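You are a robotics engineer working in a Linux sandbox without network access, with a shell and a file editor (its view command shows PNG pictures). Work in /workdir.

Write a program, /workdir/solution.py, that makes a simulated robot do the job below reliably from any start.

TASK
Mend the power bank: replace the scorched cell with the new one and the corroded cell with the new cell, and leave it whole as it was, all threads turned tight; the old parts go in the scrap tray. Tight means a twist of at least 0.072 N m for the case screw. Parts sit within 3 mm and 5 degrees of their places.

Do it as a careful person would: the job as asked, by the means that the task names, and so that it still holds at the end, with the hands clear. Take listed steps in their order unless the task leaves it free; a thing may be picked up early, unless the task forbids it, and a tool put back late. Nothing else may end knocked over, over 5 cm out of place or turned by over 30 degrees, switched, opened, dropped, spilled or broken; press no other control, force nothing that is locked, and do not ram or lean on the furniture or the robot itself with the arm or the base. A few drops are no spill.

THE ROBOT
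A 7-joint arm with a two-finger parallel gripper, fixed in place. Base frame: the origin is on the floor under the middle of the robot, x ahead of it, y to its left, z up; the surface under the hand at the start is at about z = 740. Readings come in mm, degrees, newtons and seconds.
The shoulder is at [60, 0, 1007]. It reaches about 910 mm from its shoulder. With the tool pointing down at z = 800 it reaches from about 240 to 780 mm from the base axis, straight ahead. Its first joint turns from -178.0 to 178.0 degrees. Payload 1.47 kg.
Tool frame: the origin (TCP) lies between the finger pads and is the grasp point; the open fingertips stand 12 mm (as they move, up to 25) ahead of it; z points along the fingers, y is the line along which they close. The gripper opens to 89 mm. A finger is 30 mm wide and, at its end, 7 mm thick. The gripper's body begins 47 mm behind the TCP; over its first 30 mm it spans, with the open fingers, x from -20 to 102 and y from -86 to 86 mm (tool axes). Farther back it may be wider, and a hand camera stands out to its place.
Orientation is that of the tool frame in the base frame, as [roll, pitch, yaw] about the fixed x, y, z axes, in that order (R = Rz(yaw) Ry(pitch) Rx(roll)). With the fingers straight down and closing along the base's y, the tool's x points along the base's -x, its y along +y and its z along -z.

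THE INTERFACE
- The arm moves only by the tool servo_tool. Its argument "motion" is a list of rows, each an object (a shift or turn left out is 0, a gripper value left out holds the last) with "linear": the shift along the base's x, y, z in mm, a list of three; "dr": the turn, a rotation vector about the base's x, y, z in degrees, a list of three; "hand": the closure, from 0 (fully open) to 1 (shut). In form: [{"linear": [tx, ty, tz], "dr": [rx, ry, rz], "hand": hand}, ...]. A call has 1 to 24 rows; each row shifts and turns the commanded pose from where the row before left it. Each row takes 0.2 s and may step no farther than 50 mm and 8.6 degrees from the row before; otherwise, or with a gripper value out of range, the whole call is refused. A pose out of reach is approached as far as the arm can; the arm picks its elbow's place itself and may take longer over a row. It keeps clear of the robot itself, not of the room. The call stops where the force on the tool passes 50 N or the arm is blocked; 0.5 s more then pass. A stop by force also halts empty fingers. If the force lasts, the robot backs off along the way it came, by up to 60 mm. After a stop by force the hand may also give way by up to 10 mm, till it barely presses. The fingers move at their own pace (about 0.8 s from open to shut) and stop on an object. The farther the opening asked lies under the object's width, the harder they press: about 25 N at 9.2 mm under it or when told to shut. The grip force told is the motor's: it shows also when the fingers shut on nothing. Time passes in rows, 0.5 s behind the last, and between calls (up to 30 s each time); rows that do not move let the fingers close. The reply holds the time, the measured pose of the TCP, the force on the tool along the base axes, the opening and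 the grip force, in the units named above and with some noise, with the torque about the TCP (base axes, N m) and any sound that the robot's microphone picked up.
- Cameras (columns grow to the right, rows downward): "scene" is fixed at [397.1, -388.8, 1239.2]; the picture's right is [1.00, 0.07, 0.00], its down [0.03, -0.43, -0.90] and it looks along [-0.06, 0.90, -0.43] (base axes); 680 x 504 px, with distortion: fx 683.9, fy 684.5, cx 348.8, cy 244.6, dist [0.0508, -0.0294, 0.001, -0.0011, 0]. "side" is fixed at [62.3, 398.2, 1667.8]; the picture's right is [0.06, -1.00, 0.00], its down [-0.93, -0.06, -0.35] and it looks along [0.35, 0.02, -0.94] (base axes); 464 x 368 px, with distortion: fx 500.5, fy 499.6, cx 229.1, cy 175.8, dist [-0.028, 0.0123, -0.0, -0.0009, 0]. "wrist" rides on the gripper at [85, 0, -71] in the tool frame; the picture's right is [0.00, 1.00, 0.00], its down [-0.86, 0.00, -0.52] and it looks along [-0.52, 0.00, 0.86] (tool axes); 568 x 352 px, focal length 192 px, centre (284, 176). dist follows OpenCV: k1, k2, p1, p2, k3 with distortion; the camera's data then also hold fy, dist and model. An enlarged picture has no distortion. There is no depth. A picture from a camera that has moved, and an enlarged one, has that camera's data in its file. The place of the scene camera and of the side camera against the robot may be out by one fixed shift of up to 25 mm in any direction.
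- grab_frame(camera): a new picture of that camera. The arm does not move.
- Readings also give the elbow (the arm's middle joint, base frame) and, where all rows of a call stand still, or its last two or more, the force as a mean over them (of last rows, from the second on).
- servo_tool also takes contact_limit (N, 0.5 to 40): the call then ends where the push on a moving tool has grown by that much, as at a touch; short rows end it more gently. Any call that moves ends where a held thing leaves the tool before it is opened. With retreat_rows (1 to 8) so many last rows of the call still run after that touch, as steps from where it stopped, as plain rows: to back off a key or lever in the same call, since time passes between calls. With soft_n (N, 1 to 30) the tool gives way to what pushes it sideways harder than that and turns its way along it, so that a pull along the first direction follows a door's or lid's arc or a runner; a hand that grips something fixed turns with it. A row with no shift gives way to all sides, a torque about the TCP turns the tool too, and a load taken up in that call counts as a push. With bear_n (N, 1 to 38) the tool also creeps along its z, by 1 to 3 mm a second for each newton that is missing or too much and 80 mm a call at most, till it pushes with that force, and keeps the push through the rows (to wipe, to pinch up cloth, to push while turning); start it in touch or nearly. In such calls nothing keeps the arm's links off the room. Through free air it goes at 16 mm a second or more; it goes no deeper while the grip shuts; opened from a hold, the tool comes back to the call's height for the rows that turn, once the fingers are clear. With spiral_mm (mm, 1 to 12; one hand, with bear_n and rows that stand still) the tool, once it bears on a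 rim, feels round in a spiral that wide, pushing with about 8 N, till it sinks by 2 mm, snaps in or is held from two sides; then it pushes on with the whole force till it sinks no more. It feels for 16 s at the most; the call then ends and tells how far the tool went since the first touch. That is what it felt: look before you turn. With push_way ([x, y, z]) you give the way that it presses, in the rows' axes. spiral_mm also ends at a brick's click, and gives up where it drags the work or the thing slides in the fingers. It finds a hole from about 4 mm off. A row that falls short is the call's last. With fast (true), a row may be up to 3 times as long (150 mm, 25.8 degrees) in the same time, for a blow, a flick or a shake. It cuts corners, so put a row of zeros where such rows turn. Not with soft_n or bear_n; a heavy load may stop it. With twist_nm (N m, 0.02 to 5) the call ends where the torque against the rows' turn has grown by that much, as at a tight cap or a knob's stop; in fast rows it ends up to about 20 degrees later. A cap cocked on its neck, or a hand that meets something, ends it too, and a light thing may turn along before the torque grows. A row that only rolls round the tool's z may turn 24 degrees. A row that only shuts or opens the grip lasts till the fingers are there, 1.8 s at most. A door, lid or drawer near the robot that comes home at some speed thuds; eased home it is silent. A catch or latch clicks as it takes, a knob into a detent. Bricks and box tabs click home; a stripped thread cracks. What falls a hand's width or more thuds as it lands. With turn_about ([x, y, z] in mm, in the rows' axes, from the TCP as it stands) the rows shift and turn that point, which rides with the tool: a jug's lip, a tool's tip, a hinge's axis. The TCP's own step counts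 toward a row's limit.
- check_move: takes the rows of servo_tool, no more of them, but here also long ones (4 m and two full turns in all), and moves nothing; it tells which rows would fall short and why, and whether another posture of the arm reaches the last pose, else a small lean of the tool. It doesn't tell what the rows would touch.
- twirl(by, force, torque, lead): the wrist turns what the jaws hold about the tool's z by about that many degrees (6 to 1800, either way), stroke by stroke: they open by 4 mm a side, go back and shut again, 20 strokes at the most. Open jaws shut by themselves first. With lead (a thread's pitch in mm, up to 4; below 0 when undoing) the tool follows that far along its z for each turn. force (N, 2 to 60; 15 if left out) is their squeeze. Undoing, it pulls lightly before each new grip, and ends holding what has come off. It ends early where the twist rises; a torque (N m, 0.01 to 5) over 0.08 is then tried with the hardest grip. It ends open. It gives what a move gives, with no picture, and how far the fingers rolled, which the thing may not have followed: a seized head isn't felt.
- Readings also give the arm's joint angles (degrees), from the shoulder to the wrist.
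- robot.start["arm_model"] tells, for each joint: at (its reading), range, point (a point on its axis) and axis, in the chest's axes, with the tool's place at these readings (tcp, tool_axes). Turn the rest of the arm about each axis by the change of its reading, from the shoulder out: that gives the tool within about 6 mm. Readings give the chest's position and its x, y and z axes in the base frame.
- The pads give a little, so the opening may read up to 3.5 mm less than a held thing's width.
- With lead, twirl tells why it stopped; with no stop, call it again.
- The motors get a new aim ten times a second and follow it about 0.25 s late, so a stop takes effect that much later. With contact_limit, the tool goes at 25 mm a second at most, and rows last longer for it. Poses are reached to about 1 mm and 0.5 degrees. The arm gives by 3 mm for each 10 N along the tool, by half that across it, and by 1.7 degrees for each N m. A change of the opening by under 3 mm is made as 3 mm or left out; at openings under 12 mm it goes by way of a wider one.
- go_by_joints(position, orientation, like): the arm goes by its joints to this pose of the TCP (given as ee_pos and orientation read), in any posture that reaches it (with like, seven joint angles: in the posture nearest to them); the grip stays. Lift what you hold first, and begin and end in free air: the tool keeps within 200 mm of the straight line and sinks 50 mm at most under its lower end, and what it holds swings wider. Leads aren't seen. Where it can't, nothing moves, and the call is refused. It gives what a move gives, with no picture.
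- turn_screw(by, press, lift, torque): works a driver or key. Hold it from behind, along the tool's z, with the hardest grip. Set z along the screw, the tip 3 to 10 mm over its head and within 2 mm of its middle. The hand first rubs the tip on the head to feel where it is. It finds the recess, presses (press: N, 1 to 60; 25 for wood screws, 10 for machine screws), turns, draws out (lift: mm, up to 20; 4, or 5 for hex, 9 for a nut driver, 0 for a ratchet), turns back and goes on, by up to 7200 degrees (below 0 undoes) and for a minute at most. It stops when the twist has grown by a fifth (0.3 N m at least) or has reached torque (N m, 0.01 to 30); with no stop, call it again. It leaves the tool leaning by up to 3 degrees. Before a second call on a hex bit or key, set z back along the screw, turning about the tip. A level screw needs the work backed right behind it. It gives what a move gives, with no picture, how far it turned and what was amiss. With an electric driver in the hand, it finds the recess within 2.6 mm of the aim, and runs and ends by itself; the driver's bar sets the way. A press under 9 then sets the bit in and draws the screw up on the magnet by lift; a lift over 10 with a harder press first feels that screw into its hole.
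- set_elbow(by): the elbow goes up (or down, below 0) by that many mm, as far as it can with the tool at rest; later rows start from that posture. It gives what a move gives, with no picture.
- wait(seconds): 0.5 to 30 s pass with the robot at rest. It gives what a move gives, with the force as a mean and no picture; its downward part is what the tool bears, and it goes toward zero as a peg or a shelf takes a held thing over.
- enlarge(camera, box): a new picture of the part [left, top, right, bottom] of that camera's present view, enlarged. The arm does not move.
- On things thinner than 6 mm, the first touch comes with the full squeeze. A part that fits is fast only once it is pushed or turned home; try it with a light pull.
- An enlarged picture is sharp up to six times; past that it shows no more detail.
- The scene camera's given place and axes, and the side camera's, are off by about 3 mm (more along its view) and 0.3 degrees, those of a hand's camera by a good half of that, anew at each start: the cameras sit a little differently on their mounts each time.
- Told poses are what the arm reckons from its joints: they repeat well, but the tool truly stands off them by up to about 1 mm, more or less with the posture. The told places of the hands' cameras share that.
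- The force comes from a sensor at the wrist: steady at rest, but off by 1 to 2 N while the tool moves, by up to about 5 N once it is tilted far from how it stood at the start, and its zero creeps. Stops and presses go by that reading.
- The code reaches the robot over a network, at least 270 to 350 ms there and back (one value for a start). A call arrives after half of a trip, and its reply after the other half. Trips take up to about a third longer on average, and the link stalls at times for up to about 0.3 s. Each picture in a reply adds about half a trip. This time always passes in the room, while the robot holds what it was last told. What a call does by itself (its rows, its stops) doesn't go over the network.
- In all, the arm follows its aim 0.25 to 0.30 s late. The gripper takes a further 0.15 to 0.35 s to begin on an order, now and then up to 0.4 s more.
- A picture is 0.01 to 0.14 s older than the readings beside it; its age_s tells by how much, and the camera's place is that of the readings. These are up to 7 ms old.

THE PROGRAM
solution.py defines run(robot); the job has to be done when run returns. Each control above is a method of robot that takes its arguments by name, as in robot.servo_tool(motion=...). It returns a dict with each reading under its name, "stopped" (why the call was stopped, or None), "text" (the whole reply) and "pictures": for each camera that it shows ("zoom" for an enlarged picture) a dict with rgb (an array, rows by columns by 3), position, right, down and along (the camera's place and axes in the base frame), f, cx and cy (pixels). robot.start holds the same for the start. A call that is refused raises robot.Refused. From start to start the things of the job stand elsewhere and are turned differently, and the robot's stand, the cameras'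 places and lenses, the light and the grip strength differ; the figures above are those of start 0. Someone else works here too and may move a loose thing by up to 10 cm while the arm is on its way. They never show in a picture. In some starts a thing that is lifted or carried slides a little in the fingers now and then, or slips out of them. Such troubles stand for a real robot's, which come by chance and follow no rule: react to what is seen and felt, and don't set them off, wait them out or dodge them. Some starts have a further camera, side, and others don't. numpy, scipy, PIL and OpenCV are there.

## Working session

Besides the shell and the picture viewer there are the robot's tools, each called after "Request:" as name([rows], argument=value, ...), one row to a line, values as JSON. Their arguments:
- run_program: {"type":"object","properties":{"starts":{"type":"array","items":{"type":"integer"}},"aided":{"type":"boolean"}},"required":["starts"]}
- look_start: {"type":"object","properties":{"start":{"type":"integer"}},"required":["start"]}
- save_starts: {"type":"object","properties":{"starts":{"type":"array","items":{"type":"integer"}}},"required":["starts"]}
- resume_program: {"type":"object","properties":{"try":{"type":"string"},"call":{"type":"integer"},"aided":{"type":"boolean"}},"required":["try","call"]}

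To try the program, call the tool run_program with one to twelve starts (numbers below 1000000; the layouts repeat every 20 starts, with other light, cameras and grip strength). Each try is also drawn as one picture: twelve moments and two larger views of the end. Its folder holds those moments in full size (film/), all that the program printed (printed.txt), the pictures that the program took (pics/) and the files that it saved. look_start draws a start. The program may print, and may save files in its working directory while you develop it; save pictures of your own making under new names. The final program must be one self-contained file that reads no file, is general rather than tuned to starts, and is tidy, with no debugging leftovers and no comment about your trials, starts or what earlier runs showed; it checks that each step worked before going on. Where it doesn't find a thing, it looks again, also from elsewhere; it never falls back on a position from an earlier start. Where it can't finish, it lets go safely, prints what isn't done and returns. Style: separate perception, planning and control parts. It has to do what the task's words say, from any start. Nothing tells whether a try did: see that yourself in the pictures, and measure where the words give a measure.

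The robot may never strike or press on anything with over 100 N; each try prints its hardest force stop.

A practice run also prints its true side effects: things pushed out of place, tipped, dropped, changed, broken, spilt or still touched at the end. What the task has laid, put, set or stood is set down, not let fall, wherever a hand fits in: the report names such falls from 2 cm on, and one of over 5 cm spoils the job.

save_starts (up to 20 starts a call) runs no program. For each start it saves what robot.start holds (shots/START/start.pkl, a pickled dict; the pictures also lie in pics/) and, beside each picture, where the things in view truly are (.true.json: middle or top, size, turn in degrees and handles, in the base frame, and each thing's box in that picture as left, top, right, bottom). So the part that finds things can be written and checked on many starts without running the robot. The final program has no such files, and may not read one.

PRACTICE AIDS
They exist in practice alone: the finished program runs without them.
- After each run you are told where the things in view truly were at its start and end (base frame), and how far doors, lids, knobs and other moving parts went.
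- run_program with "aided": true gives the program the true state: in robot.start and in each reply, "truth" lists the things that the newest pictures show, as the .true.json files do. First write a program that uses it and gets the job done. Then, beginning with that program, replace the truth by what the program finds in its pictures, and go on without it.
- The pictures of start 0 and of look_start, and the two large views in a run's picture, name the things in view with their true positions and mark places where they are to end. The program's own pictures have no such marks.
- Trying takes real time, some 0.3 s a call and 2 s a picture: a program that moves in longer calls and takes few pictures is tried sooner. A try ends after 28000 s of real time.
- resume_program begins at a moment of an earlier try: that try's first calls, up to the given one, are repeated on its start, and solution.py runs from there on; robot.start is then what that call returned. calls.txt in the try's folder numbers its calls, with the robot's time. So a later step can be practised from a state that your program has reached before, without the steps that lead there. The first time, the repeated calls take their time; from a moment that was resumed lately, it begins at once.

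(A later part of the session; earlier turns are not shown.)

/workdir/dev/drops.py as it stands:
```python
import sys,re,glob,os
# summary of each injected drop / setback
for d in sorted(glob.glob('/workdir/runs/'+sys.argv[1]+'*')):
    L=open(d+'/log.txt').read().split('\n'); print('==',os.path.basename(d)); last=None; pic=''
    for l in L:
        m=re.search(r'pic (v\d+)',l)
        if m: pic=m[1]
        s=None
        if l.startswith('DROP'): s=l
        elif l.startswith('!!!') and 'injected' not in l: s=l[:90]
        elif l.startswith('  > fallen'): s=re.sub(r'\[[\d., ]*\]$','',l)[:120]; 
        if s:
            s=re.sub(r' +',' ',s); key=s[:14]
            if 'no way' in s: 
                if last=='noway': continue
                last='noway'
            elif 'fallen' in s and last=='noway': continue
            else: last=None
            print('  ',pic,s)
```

Request:
run_program(starts=[72,73,74,75,76,77,78,79,81,86,90,91])

```text
start 72: the program ran to its end; ended at 1040 s after 437 calls; force stops 0; side effects: none; picture: runs/042_start72/film.png
truly, at the start (base frame, mm): lower case middle [425.0, -110.0, 789.0], turned -90.0 degrees; circuit board middle [425.0, -110.0, 824.0], turned -90.0 degrees; top cover middle [425.0, -110.0, 808.0], turned -90.0 degrees; cell middle [397.0, -330.0, 776.0], turned -90.0 degrees; cell middle [397.0, -390.0, 776.0], turned -90.0 degrees; case screw middle [425.0, -51.0, 833.0], turned -90.0 degrees; case screw middle [425.0, -170.0, 833.0], turned -90.0 degrees; scrap tray top [500.0, 202.0, 742.0], turned -118.0 degrees; stubby screwdriver middle [460.0, -357.0, 792.0], turned -48.0 degrees; leaflet middle [732.0, -102.0, 873.0], turned -86.0 degrees; scrap tray middle [500.0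, 202.0, 755.0], turned -118.0 degrees
truly, at the end (base frame, mm): lower case middle [425.0, -110.0, 789.0], turned -90.0 degrees; circuit board middle [426.0, -110.0, 824.0], turned -90.0 degrees; top cover middle [426.0, -111.0, 808.0], turned -90.0 degrees; cell middle [426.0, -90.0, 782.0], turned 180.0 degrees; cell middle [426.0, -132.0, 782.0], turned -180.0 degrees; case screw middle [425.0, -51.0, 833.0], turned 114.0 degrees; case screw middle [425.0, -170.0, 833.0], turned 125.0 degrees; scorched cell middle [511.0, 224.0, 774.0], turned -90.0 degrees; corroded cell middle [490.0, 186.0, 774.0], turned -90.0 degrees; scrap tray top [500.0, 203.0, 742.0], turned -118.0 degrees; stubby screwdriver middle [460.0, -356.0, 792.0], turned -68.0 degrees; leaflet middle [732.0, -102.0, 873.0], turned -86.0 degrees; scrap tray middle [500.0, 203.0, 755.0], turned -118.0 degrees

start 73: the program ran to its end; ended at 1203 s after 500 calls; force stops 0; side effects: none; picture: runs/042_start73/film.png
truly, at the start (base frame, mm): lower case middle [414.0, 258.0, 789.0], turned -45.0 degrees; circuit board middle [414.0, 258.0, 824.0], turned -45.0 degrees; top cover middle [414.0, 258.0, 808.0], turned -45.0 degrees; cell middle [549.0, 83.0, 776.0], turned -45.0 degrees; cell middle [592.0, 40.0, 776.0], turned -45.0 degrees; case screw middle [372.0, 300.0, 833.0], turned -45.0 degrees; case screw middle [456.0, 216.0, 833.0], turned -45.0 degrees; scrap tray top [167.0, 468.0, 742.0], turned -71.0 degrees; scrap tray middle [167.0, 468.0, 755.0], turned -71.0 degrees; leaflet middle [564.0, 481.0, 873.0], turned -32.0 degrees
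truly, at the end (base frame, mm): lower case middle [413.0, 258.0, 789.0], turned -45.0 degrees; circuit board middle [373.0, 217.0, 748.0], turned -44.0 degrees; top cover middle [525.0, -20.0, 768.0], turned -45.0 degrees; cell middle [384.0, 288.0, 782.0], turned -45.0 degrees; cell middle [398.0, 273.0, 782.0], turned 160.0 degrees; cell middle [413.0, 258.0, 782.0], turned -45.0 degrees; cell middle [428.0, 242.0, 782.0], turned -135.0 degrees; cell middle [443.0, 228.0, 782.0], turned -45.0 degrees; case screw middle [483.0, 23.0, 793.0], turned -166.0 degrees; case screw middle [567.0, -62.0, 793.0], turned -165.0 degrees; scorched cell middle [157.0, 492.0, 774.0], turned -44.0 degrees; corroded cell middle [172.0, 450.0, 774.0], turned -45.0 degrees; scrap tray top [167.0, 468.0, 742.0], turned -71.0 degrees; stubby screwdriver middle [613.0, 108.0, 792.0], turned -3.0 degrees; leaflet middle [564.0, 481.0, 873.0], turned -32.0 degrees; scrap tray middle [167.0, 468.0, 755.0], turned -71.0 degrees
#170 The scorched cell: injected drop.
#220 The new cell: injected drop.
#319 The board: injected drop.
#352 The board: it is not where it was.
#376 The board: it is not where it was.
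#400 The board: it is not where it was.
#424 The board: it is not where it was.
#448 The board: it is not where it was.
#472 The board: it is not where it was.
#496 The board: it is not where it was.
#498 Stopped: the board could not be handled. Not done: closing the case, tightening the screws, the last check.

start 74: the program ran to its end; ended at 1644 s after 674 calls; force stops 0; side effects: none; picture: runs/042_start74/film.png
truly, at the start (base frame, mm): lower case middle [425.0, -160.0, 789.0], turned -90.0 degrees; circuit board middle [425.0, -160.0, 824.0], turned -90.0 degrees; top cover middle [425.0, -160.0, 808.0], turned -90.0 degrees; cell middle [397.0, -380.0, 776.0], turned -90.0 degrees; cell middle [397.0, -440.0, 776.0], turned -90.0 degrees; case screw middle [425.0, -101.0, 833.0], turned -90.0 degrees; case screw middle [425.0, -220.0, 833.0], turned -90.0 degrees; scrap tray top [352.0, 66.0, 742.0], turned -107.0 degrees; stubby screwdriver middle [460.0, -407.0, 792.0], turned -48.0 degrees; leaflet middle [637.0, -282.0, 873.0], turned -86.0 degrees
truly, at the end (base frame, mm): lower case middle [425.0, -160.0, 789.0], turned -90.0 degrees; circuit board middle [425.0, -159.0, 824.0], turned -90.0 degrees; top cover middle [410.0, -156.0, 842.0], turned -92.0 degrees; cell middle [425.0, -118.0, 782.0], turned -90.0 degrees; cell middle [425.0, -139.0, 782.0], turned -180.0 degrees; cell middle [425.0, -160.0, 782.0], turned -90.0 degrees; cell middle [425.0, -181.0, 782.0], turned -167.0 degrees; cell middle [425.0, -202.0, 782.0], turned -90.0 degrees; case screw middle [401.0, -95.0, 860.0], turned 132.0 degrees; case screw middle [397.0, -213.0, 868.0], turned -161.0 degrees; scorched cell middle [359.0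, 89.0, 774.0], turned -90.0 degrees; corroded cell middle [345.0, 45.0, 750.0], turned -106.0 degrees; scrap tray top [352.0, 66.0, 742.0], turned -107.0 degrees; leaflet middle [637.0, -282.0, 873.0], turned -86.0 degrees; stubby screwdriver middle [460.0, -407.0, 792.0], turned -48.0 degrees; scrap tray middle [352.0, 66.0, 755.0], turned -107.0 degrees
#145 The board: injected drop.
#167 The board: it is not where it was.
#191 The board: it is not where it was.
#213 The board: it is not where it was.
#239 The board: the arm does not reach there.
#265 The board: the hand met something on its way.
#303 The board: it did not stay where it was put.
#395 The corroded cell: injected drop.
#525 The cover: injected drop.
#672 Stopped: the cover is not to be found. Not done: closing the case, tightening the screws, the last check.

start 75: the program ran to its end; ended at 1634 s after 688 calls; force stops 0; side effects: none; picture: runs/042_start75/film.png
truly, at the start (base frame, mm): lower case middle [425.0, -10.0, 789.0], turned -90.0 degrees; circuit board middle [425.0, -10.0, 824.0], turned -90.0 degrees; top cover middle [425.0, -10.0, 808.0], turned -90.0 degrees; cell middle [397.0, -230.0, 776.0], turned -90.0 degrees; cell middle [397.0, -290.0, 776.0], turned -90.0 degrees; case screw middle [425.0, 49.0, 833.0], turned -90.0 degrees; case screw middle [425.0, -70.0, 833.0], turned -90.0 degrees; scrap tray top [530.0, 194.0, 742.0], turned -99.0 degrees; scrap tray middle [530.0, 194.0, 755.0], turned -99.0 degrees; leaflet middle [727.0, 40.0, 873.0], turned -89.0 degrees; stubby screwdriver middle [460.0, -257.0, 792.0], turned -48.0 degrees
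truly, at the end (base frame, mm): lower case middle [425.0, -10.0, 789.0], turned -90.0 degrees; circuit board middle [426.0, -10.0, 824.0], turned -90.0 degrees; top cover middle [426.0, -11.0, 808.0], turned -90.0 degrees; cell middle [425.0, 10.0, 782.0], turned 166.0 degrees; cell middle [426.0, -32.0, 782.0], turned -57.0 degrees; case screw middle [425.0, 49.0, 833.0], turned 124.0 degrees; case screw middle [425.0, -70.0, 833.0], turned 111.0 degrees; scorched cell middle [491.0, 182.0, 774.0], turned -100.0 degrees; corroded cell middle [536.0, 223.0, 774.0], turned -90.0 degrees; scrap tray top [530.0, 194.0, 742.0], turned -99.0 degrees; stubby screwdriver middle [448.0, -262.0, 792.0], turned 128.0 degrees; scrap tray middle [530.0, 194.0, 755.0], turned -99.0 degrees; leaflet middle [727.0, 40.0, 873.0], turned -89.0 degrees
#153 The board: injected drop.
#203 The scorched cell: injected drop.
#236 The new cell: injected drop.
#312 The new cell: injected drop.
#548 The screwdriver: injected drop.

start 76: the program ran to its end; ended at 1223 s after 538 calls; force stops 0; side effects: pb screw1 on the floor; picture: runs/042_start76/film.png
truly, at the start (base frame, mm): lower case middle [484.0, 258.0, 789.0], turned -45.0 degrees; circuit board middle [484.0, 258.0, 824.0], turned -45.0 degrees; top cover middle [484.0, 258.0, 808.0], turned -45.0 degrees; cell middle [620.0, 83.0, 776.0], turned -45.0 degrees; cell middle [663.0, 40.0, 776.0], turned -45.0 degrees; case screw middle [442.0, 300.0, 833.0], turned -45.0 degrees; case screw middle [526.0, 216.0, 833.0], turned -45.0 degrees; scrap tray top [302.0, 343.0, 742.0], turned -51.0 degrees; scrap tray middle [302.0, 343.0, 755.0], turned -51.0 degrees
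truly, at the end (base frame, mm): lower case middle [484.0, 258.0, 789.0], turned -45.0 degrees; circuit board middle [483.0, 258.0, 824.0], turned -45.0 degrees; top cover middle [414.0, 187.0, 756.0], turned -39.0 degrees; cell middle [454.0, 288.0, 782.0], turned -45.0 degrees; cell middle [469.0, 273.0, 782.0], turned -135.0 degrees; cell middle [484.0, 258.0, 782.0], turned -45.0 degrees; cell middle [499.0, 242.0, 782.0], turned -135.0 degrees; cell middle [514.0, 228.0, 782.0], turned -45.0 degrees; case screw middle [492.0, 322.0, 4.0], turned -159.0 degrees; scorched cell middle [292.0, 355.0, 774.0], turned -46.0 degrees; corroded cell middle [315.0, 325.0, 774.0], turned -45.0 degrees; scrap tray top [302.0, 343.0, 742.0], turned -51.0 degrees; leaflet middle [683.0, 391.0, 873.0], turned -55.0 degrees; stubby screwdriver middle [684.0, 107.0, 792.0], turned -3.0 degrees; scrap tray middle [302.0, 343.0, 755.0], turned -51.0 degrees
#173 The scorched cell: injected drop.
#249 The corroded cell: injected drop.
#359 The cover: injected drop.
#536 Stopped: the cover is not to be found. Not done: closing the case, tightening the screws, the last check.

start 77: the program ran to its end; ended at 1535 s after 680 calls; force stops 0; side effects: none; picture: runs/042_start77/film.png
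truly, at the start (base frame, mm): lower case middle [378.0, 364.0, 789.0], turned -45.0 degrees; circuit board middle [378.0, 364.0, 824.0], turned -45.0 degrees; top cover middle [378.0, 364.0, 808.0], turned -45.0 degrees; cell middle [514.0, 189.0, 776.0], turned -45.0 degrees; cell middle [557.0, 146.0, 776.0], turned -45.0 degrees; case screw middle [420.0, 322.0, 833.0], turned -45.0 degrees; scrap tray top [204.0, 578.0, 742.0], turned -77.0 degrees; stubby screwdriver middle [578.0, 214.0, 792.0], turned -3.0 degrees
truly, at the end (base frame, mm): lower case middle [378.0, 364.0, 789.0], turned -45.0 degrees; circuit board middle [378.0, 364.0, 824.0], turned -45.0 degrees; top cover middle [379.0, 364.0, 808.0], turned -45.0 degrees; cell middle [364.0, 379.0, 782.0], turned 43.0 degrees; cell middle [394.0, 349.0, 782.0], turned -135.0 degrees; case screw middle [336.0, 407.0, 833.0], turned -164.0 degrees; case screw middle [420.0, 322.0, 833.0], turned -168.0 degrees; scorched cell middle [203.0, 599.0, 750.0], turned 103.0 degrees; corroded cell middle [212.0, 558.0, 774.0], turned -46.0 degrees; scrap tray top [204.0, 578.0, 742.0], turned -77.0 degrees; stubby screwdriver middle [457.0, 272.0, 749.0], turned -132.0 degrees; leaflet middle [514.0, 591.0, 873.0], turned -37.0 degrees
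#173 The scorched cell: injected drop.
#224 The new cell: injected drop.
#449 The screwdriver: injected drop.
#490 The screwdriver: there is no way to grip it.
#521 The screwdriver: there is no way to grip it.
#552 The screwdriver: there is no way to grip it.
#583 The screwdriver: there is no way to grip it.
#614 The screwdriver: there is no way to grip it.
#645 The screwdriver: there is no way to grip it.
#676 The screwdriver: there is no way to grip it.
#678 Stopped: the screwdriver could not be handled. Not done: tightening the screws, the last check.

start 78: the program ran to its end; ended at 1286 s after 564 calls; force stops 0; side effects: none; picture: runs/042_start78/film.png
truly, at the start (base frame, mm): lower case middle [414.0, 329.0, 789.0], turned -45.0 degrees; circuit board middle [414.0, 329.0, 824.0], turned -45.0 degrees; top cover middle [414.0, 329.0, 808.0], turned -45.0 degrees; cell middle [549.0, 153.0, 776.0], turned -45.0 degrees; cell middle [592.0, 111.0, 776.0], turned -45.0 degrees; case screw middle [372.0, 371.0, 833.0], turned -45.0 degrees; case screw middle [456.0, 287.0, 833.0], turned -45.0 degrees; scrap tray top [303.0, 520.0, 742.0], turned -51.0 degrees; scrap tray middle [303.0, 520.0, 755.0], turned -51.0 degrees; leaflet middle [580.0, 503.0, 873.0], turned -47.0 degrees
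truly, at the end (base frame, mm): lower case middle [414.0, 329.0, 789.0], turned -45.0 degrees; circuit board middle [414.0, 329.0, 824.0], turned -45.0 degrees; top cover middle [414.0, 330.0, 808.0], turned -45.0 degrees; cell middle [399.0, 344.0, 782.0], turned 40.0 degrees; cell middle [429.0, 314.0, 782.0], turned 138.0 degrees; case screw middle [372.0, 371.0, 833.0], turned 164.0 degrees; case screw middle [456.0, 287.0, 833.0], turned 164.0 degrees; scorched cell middle [280.0, 548.0, 774.0], turned -45.0 degrees; corroded cell middle [316.0, 503.0, 774.0], turned -45.0 degrees; scrap tray top [303.0, 521.0, 742.0], turned -51.0 degrees; stubby screwdriver middle [610.0, 174.0, 792.0], turned 128.0 degrees; leaflet middle [580.0, 503.0, 873.0], turned -47.0 degrees; scrap tray middle [303.0, 521.0, 755.0], turned -51.0 degrees
#196 The new cell: injected drop.
#269 The new cell: injected drop.
#490 The screwdriver: injected drop.

start 79: the program ran to its end; ended at 1291 s after 556 calls; force stops 0; side effects: none; picture: runs/042_start79/film.png
truly, at the start (base frame, mm): lower case middle [414.0, 258.0, 789.0], turned -45.0 degrees; circuit board middle [414.0, 258.0, 824.0], turned -45.0 degrees; top cover middle [414.0, 258.0, 808.0], turned -45.0 degrees; cell middle [549.0, 83.0, 776.0], turned -45.0 degrees; cell middle [592.0, 40.0, 776.0], turned -45.0 degrees; case screw middle [372.0, 300.0, 833.0], turned -45.0 degrees; case screw middle [456.0, 216.0, 833.0], turned -45.0 degrees; scrap tray top [249.0, 417.0, 742.0], turned -65.0 degrees; stubby screwdriver middle [613.0, 108.0, 792.0], turned -3.0 degrees
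truly, at the end (base frame, mm): lower case middle [414.0, 258.0, 789.0], turned -45.0 degrees; circuit board middle [414.0, 258.0, 824.0], turned -45.0 degrees; top cover middle [414.0, 258.0, 808.0], turned -45.0 degrees; cell middle [399.0, 272.0, 782.0], turned 47.0 degrees; cell middle [429.0, 242.0, 782.0], turned -135.0 degrees; case screw middle [372.0, 300.0, 833.0], turned 169.0 degrees; case screw middle [456.0, 215.0, 833.0], turned -158.0 degrees; scorched cell middle [239.0, 434.0, 774.0], turned -45.0 degrees; corroded cell middle [259.0, 394.0, 774.0], turned -45.0 degrees; scrap tray top [249.0, 417.0, 742.0], turned -65.0 degrees; leaflet middle [649.0, 459.0, 873.0], turned -64.0 degrees; stubby screwdriver middle [486.0, 424.0, 754.0], turned 60.0 degrees
#178 The scorched cell: injected drop.
#239 The new cell: injected drop.
#487 The screwdriver: injected drop.
#554 Stopped: the screwdriver is not to be found. Not done: tightening the screws, the last check.

start 81: the program ran to its end; ended at 1276 s after 528 calls; force stops 0; side effects: none; picture: runs/042_start81/film.png
truly, at the start (base frame, mm): lower case middle [555.0, 329.0, 789.0], turned -45.0 degrees; circuit board middle [555.0, 329.0, 824.0], turned -45.0 degrees; top cover middle [555.0, 329.0, 808.0], turned -45.0 degrees; cell middle [691.0, 153.0, 776.0], turned -45.0 degrees; cell middle [733.0, 111.0, 776.0], turned -45.0 degrees; case screw middle [513.0, 371.0, 833.0], turned -45.0 degrees; case screw middle [597.0, 287.0, 833.0], turned -45.0 degrees; scrap tray top [438.0, 504.0, 742.0], turned -78.0 degrees; stubby screwdriver middle [754.0, 178.0, 792.0], turned -3.0 degrees
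truly, at the end (base frame, mm): lower case middle [555.0, 328.0, 789.0], turned -45.0 degrees; circuit board middle [556.0, 328.0, 824.0], turned -46.0 degrees; top cover middle [499.0, 301.0, 768.0], turned -43.0 degrees; cell middle [526.0, 359.0, 782.0], turned -46.0 degrees; cell middle [541.0, 343.0, 782.0], turned 33.0 degrees; cell middle [555.0, 328.0, 782.0], turned -45.0 degrees; cell middle [570.0, 313.0, 782.0], turned 90.0 degrees; cell middle [585.0, 298.0, 782.0], turned -45.0 degrees; case screw middle [455.0, 341.0, 793.0], turned -156.0 degrees; case screw middle [542.0, 260.0, 793.0], turned -104.0 degrees; scorched cell middle [435.0, 526.0, 774.0], turned -45.0 degrees; corroded cell middle [444.0, 483.0, 774.0], turned -45.0 degrees; scrap tray top [438.0, 504.0, 742.0], turned -78.0 degrees; stubby screwdriver middle [754.0, 178.0, 792.0], turned -3.0 degrees; leaflet middle [797.0, 518.0, 873.0], turned -52.0 degrees; scrap tray middle [438.0, 504.0, 755.0], turned -78.0 degrees
#195 The new cell: injected drop.
#281 The corroded cell: injected drop.
#335 The new cell: injected drop.
#442 The cover: injected drop.
#526 Stopped: the cover is not to be found. Not done: closing the case, tightening the screws, the last check.

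start 86: the program ran to its end; ended at 1231 s after 515 calls; force stops 0; side effects: none; picture: runs/042_start86/film.png
truly, at the start (base frame, mm): lower case middle [484.0, 258.0, 789.0], turned -45.0 degrees; circuit board middle [484.0, 258.0, 824.0], turned -45.0 degrees; top cover middle [484.0, 258.0, 808.0], turned -45.0 degrees; cell middle [620.0, 83.0, 776.0], turned -45.0 degrees; cell middle [663.0, 40.0, 776.0], turned -45.0 degrees; case screw middle [442.0, 300.0, 833.0], turned -45.0 degrees; case screw middle [526.0, 216.0, 833.0], turned -45.0 degrees; scrap tray top [297.0, 389.0, 742.0], turned -63.0 degrees; scrap tray middle [297.0, 389.0, 755.0], turned -63.0 degrees; stubby screwdriver middle [684.0, 107.0, 792.0], turned -3.0 degrees
truly, at the end (base frame, mm): lower case middle [485.0, 258.0, 789.0], turned -45.0 degrees; circuit board middle [485.0, 257.0, 824.0], turned -45.0 degrees; top cover middle [485.0, 257.0, 808.0], turned -45.0 degrees; cell middle [500.0, 242.0, 782.0], turned -135.0 degrees; case screw middle [443.0, 300.0, 833.0], turned 150.0 degrees; case screw middle [526.0, 215.0, 833.0], turned -166.0 degrees; scorched cell middle [302.0, 376.0, 750.0], turned -118.0 degrees; corroded cell middle [304.0, 434.0, 774.0], turned -45.0 degrees; scrap tray top [297.0, 389.0, 742.0], turned -63.0 degrees; stubby screwdriver middle [457.0, 304.0, 883.0], turned -126.0 degrees; leaflet middle [700.0, 422.0, 873.0], turned -33.0 degrees
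#167 The scorched cell: injected drop.
#222 The corroded cell: injected drop.
#444 The screwdriver: injected drop.
#513 Stopped: the screwdriver is not to be found. Not done: tightening the screws, the last check.

start 90: the program ran to its end; ended at 1158 s after 484 calls; force stops 0; side effects: none; picture: runs/042_start90/film.png
truly, at the start (base frame, mm): lower case middle [414.0, 399.0, 789.0], turned -45.0 degrees; circuit board middle [414.0, 399.0, 824.0], turned -45.0 degrees; top cover middle [414.0, 399.0, 808.0], turned -45.0 degrees; cell middle [549.0, 224.0, 776.0], turned -45.0 degrees; cell middle [592.0, 182.0, 776.0], turned -45.0 degrees; case screw middle [372.0, 442.0, 833.0], turned -45.0 degrees; case screw middle [456.0, 357.0, 833.0], turned -45.0 degrees; scrap tray top [331.0, 709.0, 742.0], turned -76.0 degrees; stubby screwdriver middle [613.0, 249.0, 792.0], turned -3.0 degrees; leaflet middle [641.0, 562.0, 873.0], turned -48.0 degrees
truly, at the end (base frame, mm): lower case middle [414.0, 399.0, 789.0], turned -45.0 degrees; circuit board middle [414.0, 399.0, 824.0], turned -45.0 degrees; top cover middle [303.0, 414.0, 768.0], turned -44.0 degrees; cell middle [384.0, 429.0, 782.0], turned -45.0 degrees; cell middle [398.0, 414.0, 782.0], turned 79.0 degrees; cell middle [414.0, 399.0, 782.0], turned -45.0 degrees; cell middle [429.0, 384.0, 782.0], turned -138.0 degrees; cell middle [443.0, 370.0, 782.0], turned -45.0 degrees; case screw middle [261.0, 457.0, 793.0], turned -170.0 degrees; case screw middle [346.0, 373.0, 793.0], turned -171.0 degrees; scorched cell middle [318.0, 664.0, 774.0], turned -135.0 degrees; corroded cell middle [331.0, 515.0, 748.0], turned -132.0 degrees; scrap tray top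 [331.0, 709.0, 742.0], turned -76.0 degrees; stubby screwdriver middle [613.0, 249.0, 792.0], turned -3.0 degrees; leaflet middle [641.0, 562.0, 873.0], turned -48.0 degrees
#189 The new cell: it slipped out of the fingers.
#222 The new cell: injected drop.
#274 The corroded cell: injected drop.
#323 Not done: putting the corroded cell in the tray, as the corroded cell is not to be found.
#337 The new cell: injected drop.
#415 The cover: injected drop.
#482 Stopped: the cover is not to be found. Not done: closing the case, tightening the screws, the last check.

start 91: the program ran to its end; ended at 1184 s after 503 calls; force stops 0; side effects: pb driver on the floor; picture: runs/042_start91/film.png
truly, at the start (base frame, mm): lower case middle [378.0, 293.0, 789.0], turned -45.0 degrees; circuit board middle [378.0, 293.0, 824.0], turned -45.0 degrees; top cover middle [378.0, 293.0, 808.0], turned -45.0 degrees; cell middle [514.0, 118.0, 776.0], turned -45.0 degrees; cell middle [557.0, 76.0, 776.0], turned -45.0 degrees; case screw middle [336.0, 335.0, 833.0], turned -45.0 degrees; case screw middle [420.0, 251.0, 833.0], turned -45.0 degrees; scrap tray top [282.0, 452.0, 742.0], turned -11.0 degrees; scrap tray middle [282.0, 452.0, 755.0], turned -11.0 degrees; leaflet middle [590.0, 459.0, 873.0], turned -37.0 degrees
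truly, at the end (base frame, mm): lower case middle [378.0, 294.0, 789.0], turned -45.0 degrees; circuit board middle [378.0, 293.0, 824.0], turned -45.0 degrees; top cover middle [378.0, 294.0, 808.0], turned -45.0 degrees; cell middle [363.0, 308.0, 782.0], turned -135.0 degrees; cell middle [393.0, 278.0, 782.0], turned -147.0 degrees; case screw middle [336.0, 336.0, 833.0], turned 169.0 degrees; case screw middle [420.0, 251.0, 833.0], turned -167.0 degrees; scorched cell middle [259.0, 458.0, 750.0], turned -11.0 degrees; corroded cell middle [302.0, 451.0, 774.0], turned -45.0 degrees; scrap tray top [282.0, 452.0, 742.0], turned -11.0 degrees; leaflet middle [590.0, 459.0, 873.0], turned -37.0 degrees
#167 The scorched cell: injected drop.
#434 The screwdriver: injected drop.
#501 Stopped: the screwdriver is not to be found. Not done: tightening the screws, the last check.
```

```bash
cd /workdir && ls && wc -l src/*.py && python3 dev/drops.py 042 | head -120
```

```text
dev
log.txt
pics
runs
shots
solution.py
src
src_028
src_038
src_old
start0
tmp
  221 src/a_geometry.py
  316 src/b_vision.py
  388 src/c_finders.py
  276 src/d_planning.py
  188 src/e_control.py
  522 src/f_skills.py
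   86 src/g_job.py
 1997 total
== 042_start72
== 042_start73
   v020 DROP scorched cell 17 30 [-175.59 -25.61 42. ] y-0.0 t[ 0. -0.]
   v028  > fallen ('[-168.99 -26.18 0.01] y0.0 t[-0. -0.]', [276.0, 358.0, 773.0], [-0.0, -0.0, 1.0]) 
   v034 DROP new cell 8 52 [198.54 -30.67 42.01] y113.8 t[ 0. -0.]
   v042  > fallen ('[197.43 -32.6 30.56] y179.9 t[0.2 0.1]', [531.0, 95.0, 803.0], [0.0, 0.0, 1.0]) 
   v058 DROP board 2 11 [ -0.54 -45.73 50.16] y-0.0 t[-0. -0.]
   v066  > fallen None 
   v070  > fallen ('[ 0.48 -57.26 0.01] y0.6 t[-0. 0.]', [374.0, 216.0, 748.0], [-0.0, 0.0, 1.0]) 
   v072 !!! The board: it is not where it was.
   v080  > fallen ('[ 0.3 -57.41 0.01] y0.6 t[-0. 0.]', [374.0, 216.0, 748.0], [-0.0, 0.0, 1.0]) 
   v082 !!! The board: it is not where it was.
   v090  > fallen ('[ 0.52 -57.39 0.01] y0.6 t[0. 0.]', [374.0, 216.0, 748.0], [0.0, 0.0, 1.0]) 
   v092 !!! The board: it is not where it was.
   v100  > fallen ('[ 0.48 -57.46 0.01] y0.6 t[0. 0.]', [374.0, 216.0, 748.0], [0.0, 0.0, 1.0]) 
   v102 !!! The board: it is not where it was.
   v110  > fallen ('[ 0.36 -57.37 0.01] y0.6 t[0. 0.]', [374.0, 216.0, 748.0], [0.0, 0.0, 1.0]) 
   v112 !!! The board: it is not where it was.
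   v120  > fallen ('[ 0.46 -57.63 0.01] y0.6 t[0. 0.]', [374.0, 216.0, 748.0], [0.0, 0.0, 1.0]) 
   v122 !!! The board: it is not where it was.
   v130  > fallen ('[ 0.51 -57.34 0.01] y0.6 t[0. 0.]', [374.0, 216.0, 748.0], [0.0, 0.0, 1.0]) 
   v132 !!! The board: it is not where it was.
   v132 !!! Stopped: the board could not be handled. Not done: closing the case, tightening the sc
== 042_start74
   v014 DROP board 12 21 [ 0.39 -58.69 35.31] y0.0 t[ 0. -0.]
   v022  > fallen ('[ -0.05 -60.33 0.02] y-0.8 t[0. 0.]', [365.0, -160.0, 747.0], [0.0, 0.0, 1.0]) 
   v023 !!! The board: it is not where it was.
   v031  > fallen ('[ -0.16 -60.37 0.02] y-0.7 t[0. 0.]', [365.0, -160.0, 747.0], [0.0, 0.0, 1.0]) 
   v032 !!! The board: it is not where it was.
   v040  > fallen ('[ -0.32 -60.36 0.02] y-0.7 t[-0. 0.]', [365.0, -160.0, 747.0], [-0.0, 0.0, 1.0]) 
   v041 !!! The board: it is not where it was.
   v049  > fallen ('[ -0.12 -60.45 1.28] y-0.7 t[0.1 0.6]', [365.0, -160.0, 748.0], [0.0, 0.01, 1.0]) 
   v049 !!! The board: the arm does not reach there.
   v057  > fallen ('[ -0. -60.3 0.02] y-0.7 t[-0. 0.]', [365.0, -160.0, 747.0], [-0.0, 0.0, 1.0]) 
   v058 !!! The board: the hand met something on its way.
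   v066  > fallen ('[ 0.35 -59.63 0.02] y-0.6 t[-0. 0.]', [366.0, -160.0, 747.0], [-0.0, 0.0, 1.0]) 
   v069 !!! The board: it did not stay where it was put.
   v077  > fallen ('[ 48.08 -101.48 1.13] y-0.8 t[0. 0.9]', [324.0, -208.0, 748.0], [0.0, 0.02, 1.0]) 
   v091 DROP corroded cell 11 25 [-32.8 -45.99 42. ] y-0.1 t[0. 0.1]
   v099  > fallen None 
   v103  > fallen None 
   v107  > fallen None 
   v115  > fallen ('[ -62.12 -113.45 8.52] y-158.5 t[-13.5 -76.5]', [343.0, -105.0, 748.0], [0.23, 0.97, -0.0]) 
   v130 DROP cover 8 11 [ 0.21 -12.45 104.01] y0.1 t[-0. 0.]
   v138  > fallen None 
   v146  > fallen None 
   v150  > fallen None 
   v158  > fallen None 
   v162  > fallen None 
   v170  > fallen None 
   v174  > fallen None 
   v174 !!! Stopped: the cover is not to be found. Not done: closing the case, tightening the scre
== 042_start75
   v014 DROP board 26 30 [-152.54 -110.08 15.41] y0.0 t[-0. -0.]
   v022  > fallen ('[-148.96 -109.28 1.08] y0.4 t[-0.1 -2.6]', [315.0, 139.0, 748.0], [-0.0, -0.05, 1.0]) 
   v028 DROP scorched cell 22 28 [-197.02 71.25 42.01] y0.1 t[-0. -0.]
   v036  > fallen ('[-192.11 66.14 0. ] y-0.0 t[0. 0.]', [491.0, 182.0, 772.0], [0.0, 0.0, 1.0]) 
   v038 DROP new cell 32 52 [ 71.13 -46.61 41.99] y-103.1 t[-0. 0.]
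   v046  > fallen ('[ 71.84 -45.85 0.01] y-0.0 t[ 0. -0.]', [379.0, -82.0, 772.0], [0.0, -0.0, 1.0]) 
   v058 DROP new cell 10 52 [245.51 -32.1 41.99] y125.6 t[-0. 0.]
   v066  > fallen ('[257.81 -30.95 38.99] y1.3 t[88. 2.]', [392.0, -236.0, 778.0], [-1.0, -0.03, -0.01]) 
   v076  > fallen ('[ 133.89 -114.81 0.01] y0.0 t[-0. 0.]', [310.0, -144.0, 772.0], [-0.0, 0.0, 1.0]) 
   v094 DROP screwdriver 27 38 [ 0.74 -54.1 68.01] y179.6 t[ 0. -0.]
   v102  > fallen None 
   v110  > fallen ('[ 60.69 -40.42 9.09] y-124.8 t[-30.3 -58.5]', [343.0, -47.0, 755.0], [-0.5, -0.85, 0.14]) 
== 042_start76
   v020 DROP scorched cell 4 22 [-21.12 -0.06 52.52] y0.1 t[-0. -0.]
   v040 DROP corroded cell 2 22 [20.42 -0.47 38.11] y-0.0 t[ 0.1 -0.1]
   v048  > fallen None 
   v069 DROP cover 4 11 [ -0.51 -45.66 79.01] y0.0 t[ 0. -0.]
   v077  > fallen None 
   v081  > fallen None 
   v085  > fallen None 
   v093  > fallen None 
   v097  > fallen None 
   v105  > fallen None 
   v109  > fallen None 
   v117  > fallen None 
   v121  > fallen None 
   v121 !!! Stopped: the cover is not to be found. Not done: closing the case, tightening the scre
== 042_start77
   v020 DROP scorched cell 12 29 [-91.26 -35.47 42. ] y-0.1 t[-0. -0.]
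   v028  > fallen ('[-88.01 -40.67 8.63] y7.6 t[82.6 7.4]', [262.0, 417.0, 749.0], [-0.99, -0.13, -0.0]) 
   v033 DROP new cell 3 22 [220.22 -27.71 41.99] y-90.1 t[ 0. -0.]
   v066 DROP screwdriver 16 38 [139.92 -34.3 58.15] y136.4 t[-3. 1.1]
   v074  > fallen None 
   v078  > fallen ('[124.67 -56.5 7.66] y89.9 t[-3.9 81.2]', [458.0, 271.0, 754.0], [-0.07, 0.99, 0.14]) 
   v078 !!! The screwdriver: there is no way to grip it.
   v150 !!! Stopped: the screwdriver could not be handled. Not done: tightening the screws, the la
== 042_start78
   v026 DROP new cell 18 52 [145.89 -37.1 41.99] y173.5 t[0. 0.]
   v034  > fallen ('[144. -36.12 0.02] y0.0 t[0. 0.]', [489.0, 202.0, 772.0], [0.0, 0.0, 1.0]) 
   v044 DROP new cell 35 52 [103.55 -48.24 42. ] y-85.2 t[ 0. -0.]
   v052  > fallen ('[105.26 -49.07 0.01] y0.0 t[0. 0.]', [452.0, 220.0, 772.0], [0.0, 0.0, 1.0]) 
   v073 DROP screwdriver 18 38 [ 91.36 -69.71 41.99] y179.4 t[-0.2 0.1]
   v081  > fallen None 
   v085  > fallen ('[ 193.95 -108.26 9.03] y136.9 t[-50.2 38.7]', [468.0, 163.0, 755.0], [-0.77, 0.62, 0.14]) 
== 042_start79
   v020 DROP scorched cell 3 25 [-21.64 -0.25 45.34] y0.0 t[-0. 0.1]
   v028  > fallen None 
   v038 DROP new cell 19 52 [140.06 -38.12 42. ] y179.3 t[ 0. -0.1]
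   v046  > fallen ('[136.22 -39.34 0.02] y0.0 t[-0. -0.]', [482.0, 134.0, 773.0], [-0.0, -0.0, 1.0]) 
   v073 DROP screwdriver 3 14 [-37.06 1.11 116.95] y131.0 t[-2.1 -1.6]
   v081  > fallen None 
   v093 !!! Stopped: the screwdriver is not to be found. Not done: tightening the screws, the last
== 042_start81
   v024 DROP new cell 44 51 [ 5.64 -54.66 42. ] y-30.3 t[ 0. -0.]
   v032  > fallen ('[ 10.81 -56.49 8.79] y156.8 t[-70.8 19.2]', [537.0, 252.0, 749.0], [0.94, -0.33, -0.0]) 
   v042  > fallen ('[ 21.46 -113.04 0.02] y0.0 t[-0. 0.]', [490.0, 234.0, 772.0], [-0.0, 0.0, 1.0]) 
   v047 DROP corroded cell 2 25 [21.6 0.21 38.21] y-0.3 t[ 0. -0.1]
   v061 DROP new cell 49 52 [ 23.32 -58.03 50.01] y-2.2 t[0. 0.]
   v069  > fallen ('[ 28.62 -61.95 8.53] y-47.1 t[ 39.6 -50.4]', [528.0, 233.0, 748.0], [0.64, -0.77, 0.0]) 
   v079  > fallen ('[ 21.59 -113.52 0.02] y0.0 t[0. 0.]', [490.0, 234.0, 772.0], [0.0, 0.0, 1.0]) 
   v089 DROP cover 18 23 [-15.32 -60.58 26.02] y-0.3 t[0. 0.]
   v097  > fallen None 
   v101  > fallen None 
   v113  > fallen None 
   v117  > fallen None 
   v125  > fallen None 
   v125 !!! Stopped: the cover is not to be found. Not done: closing the case, tightening the screException ignored on flushing sys.stdout:
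BrokenPipeError: [Errno 32] Broken pipe
```

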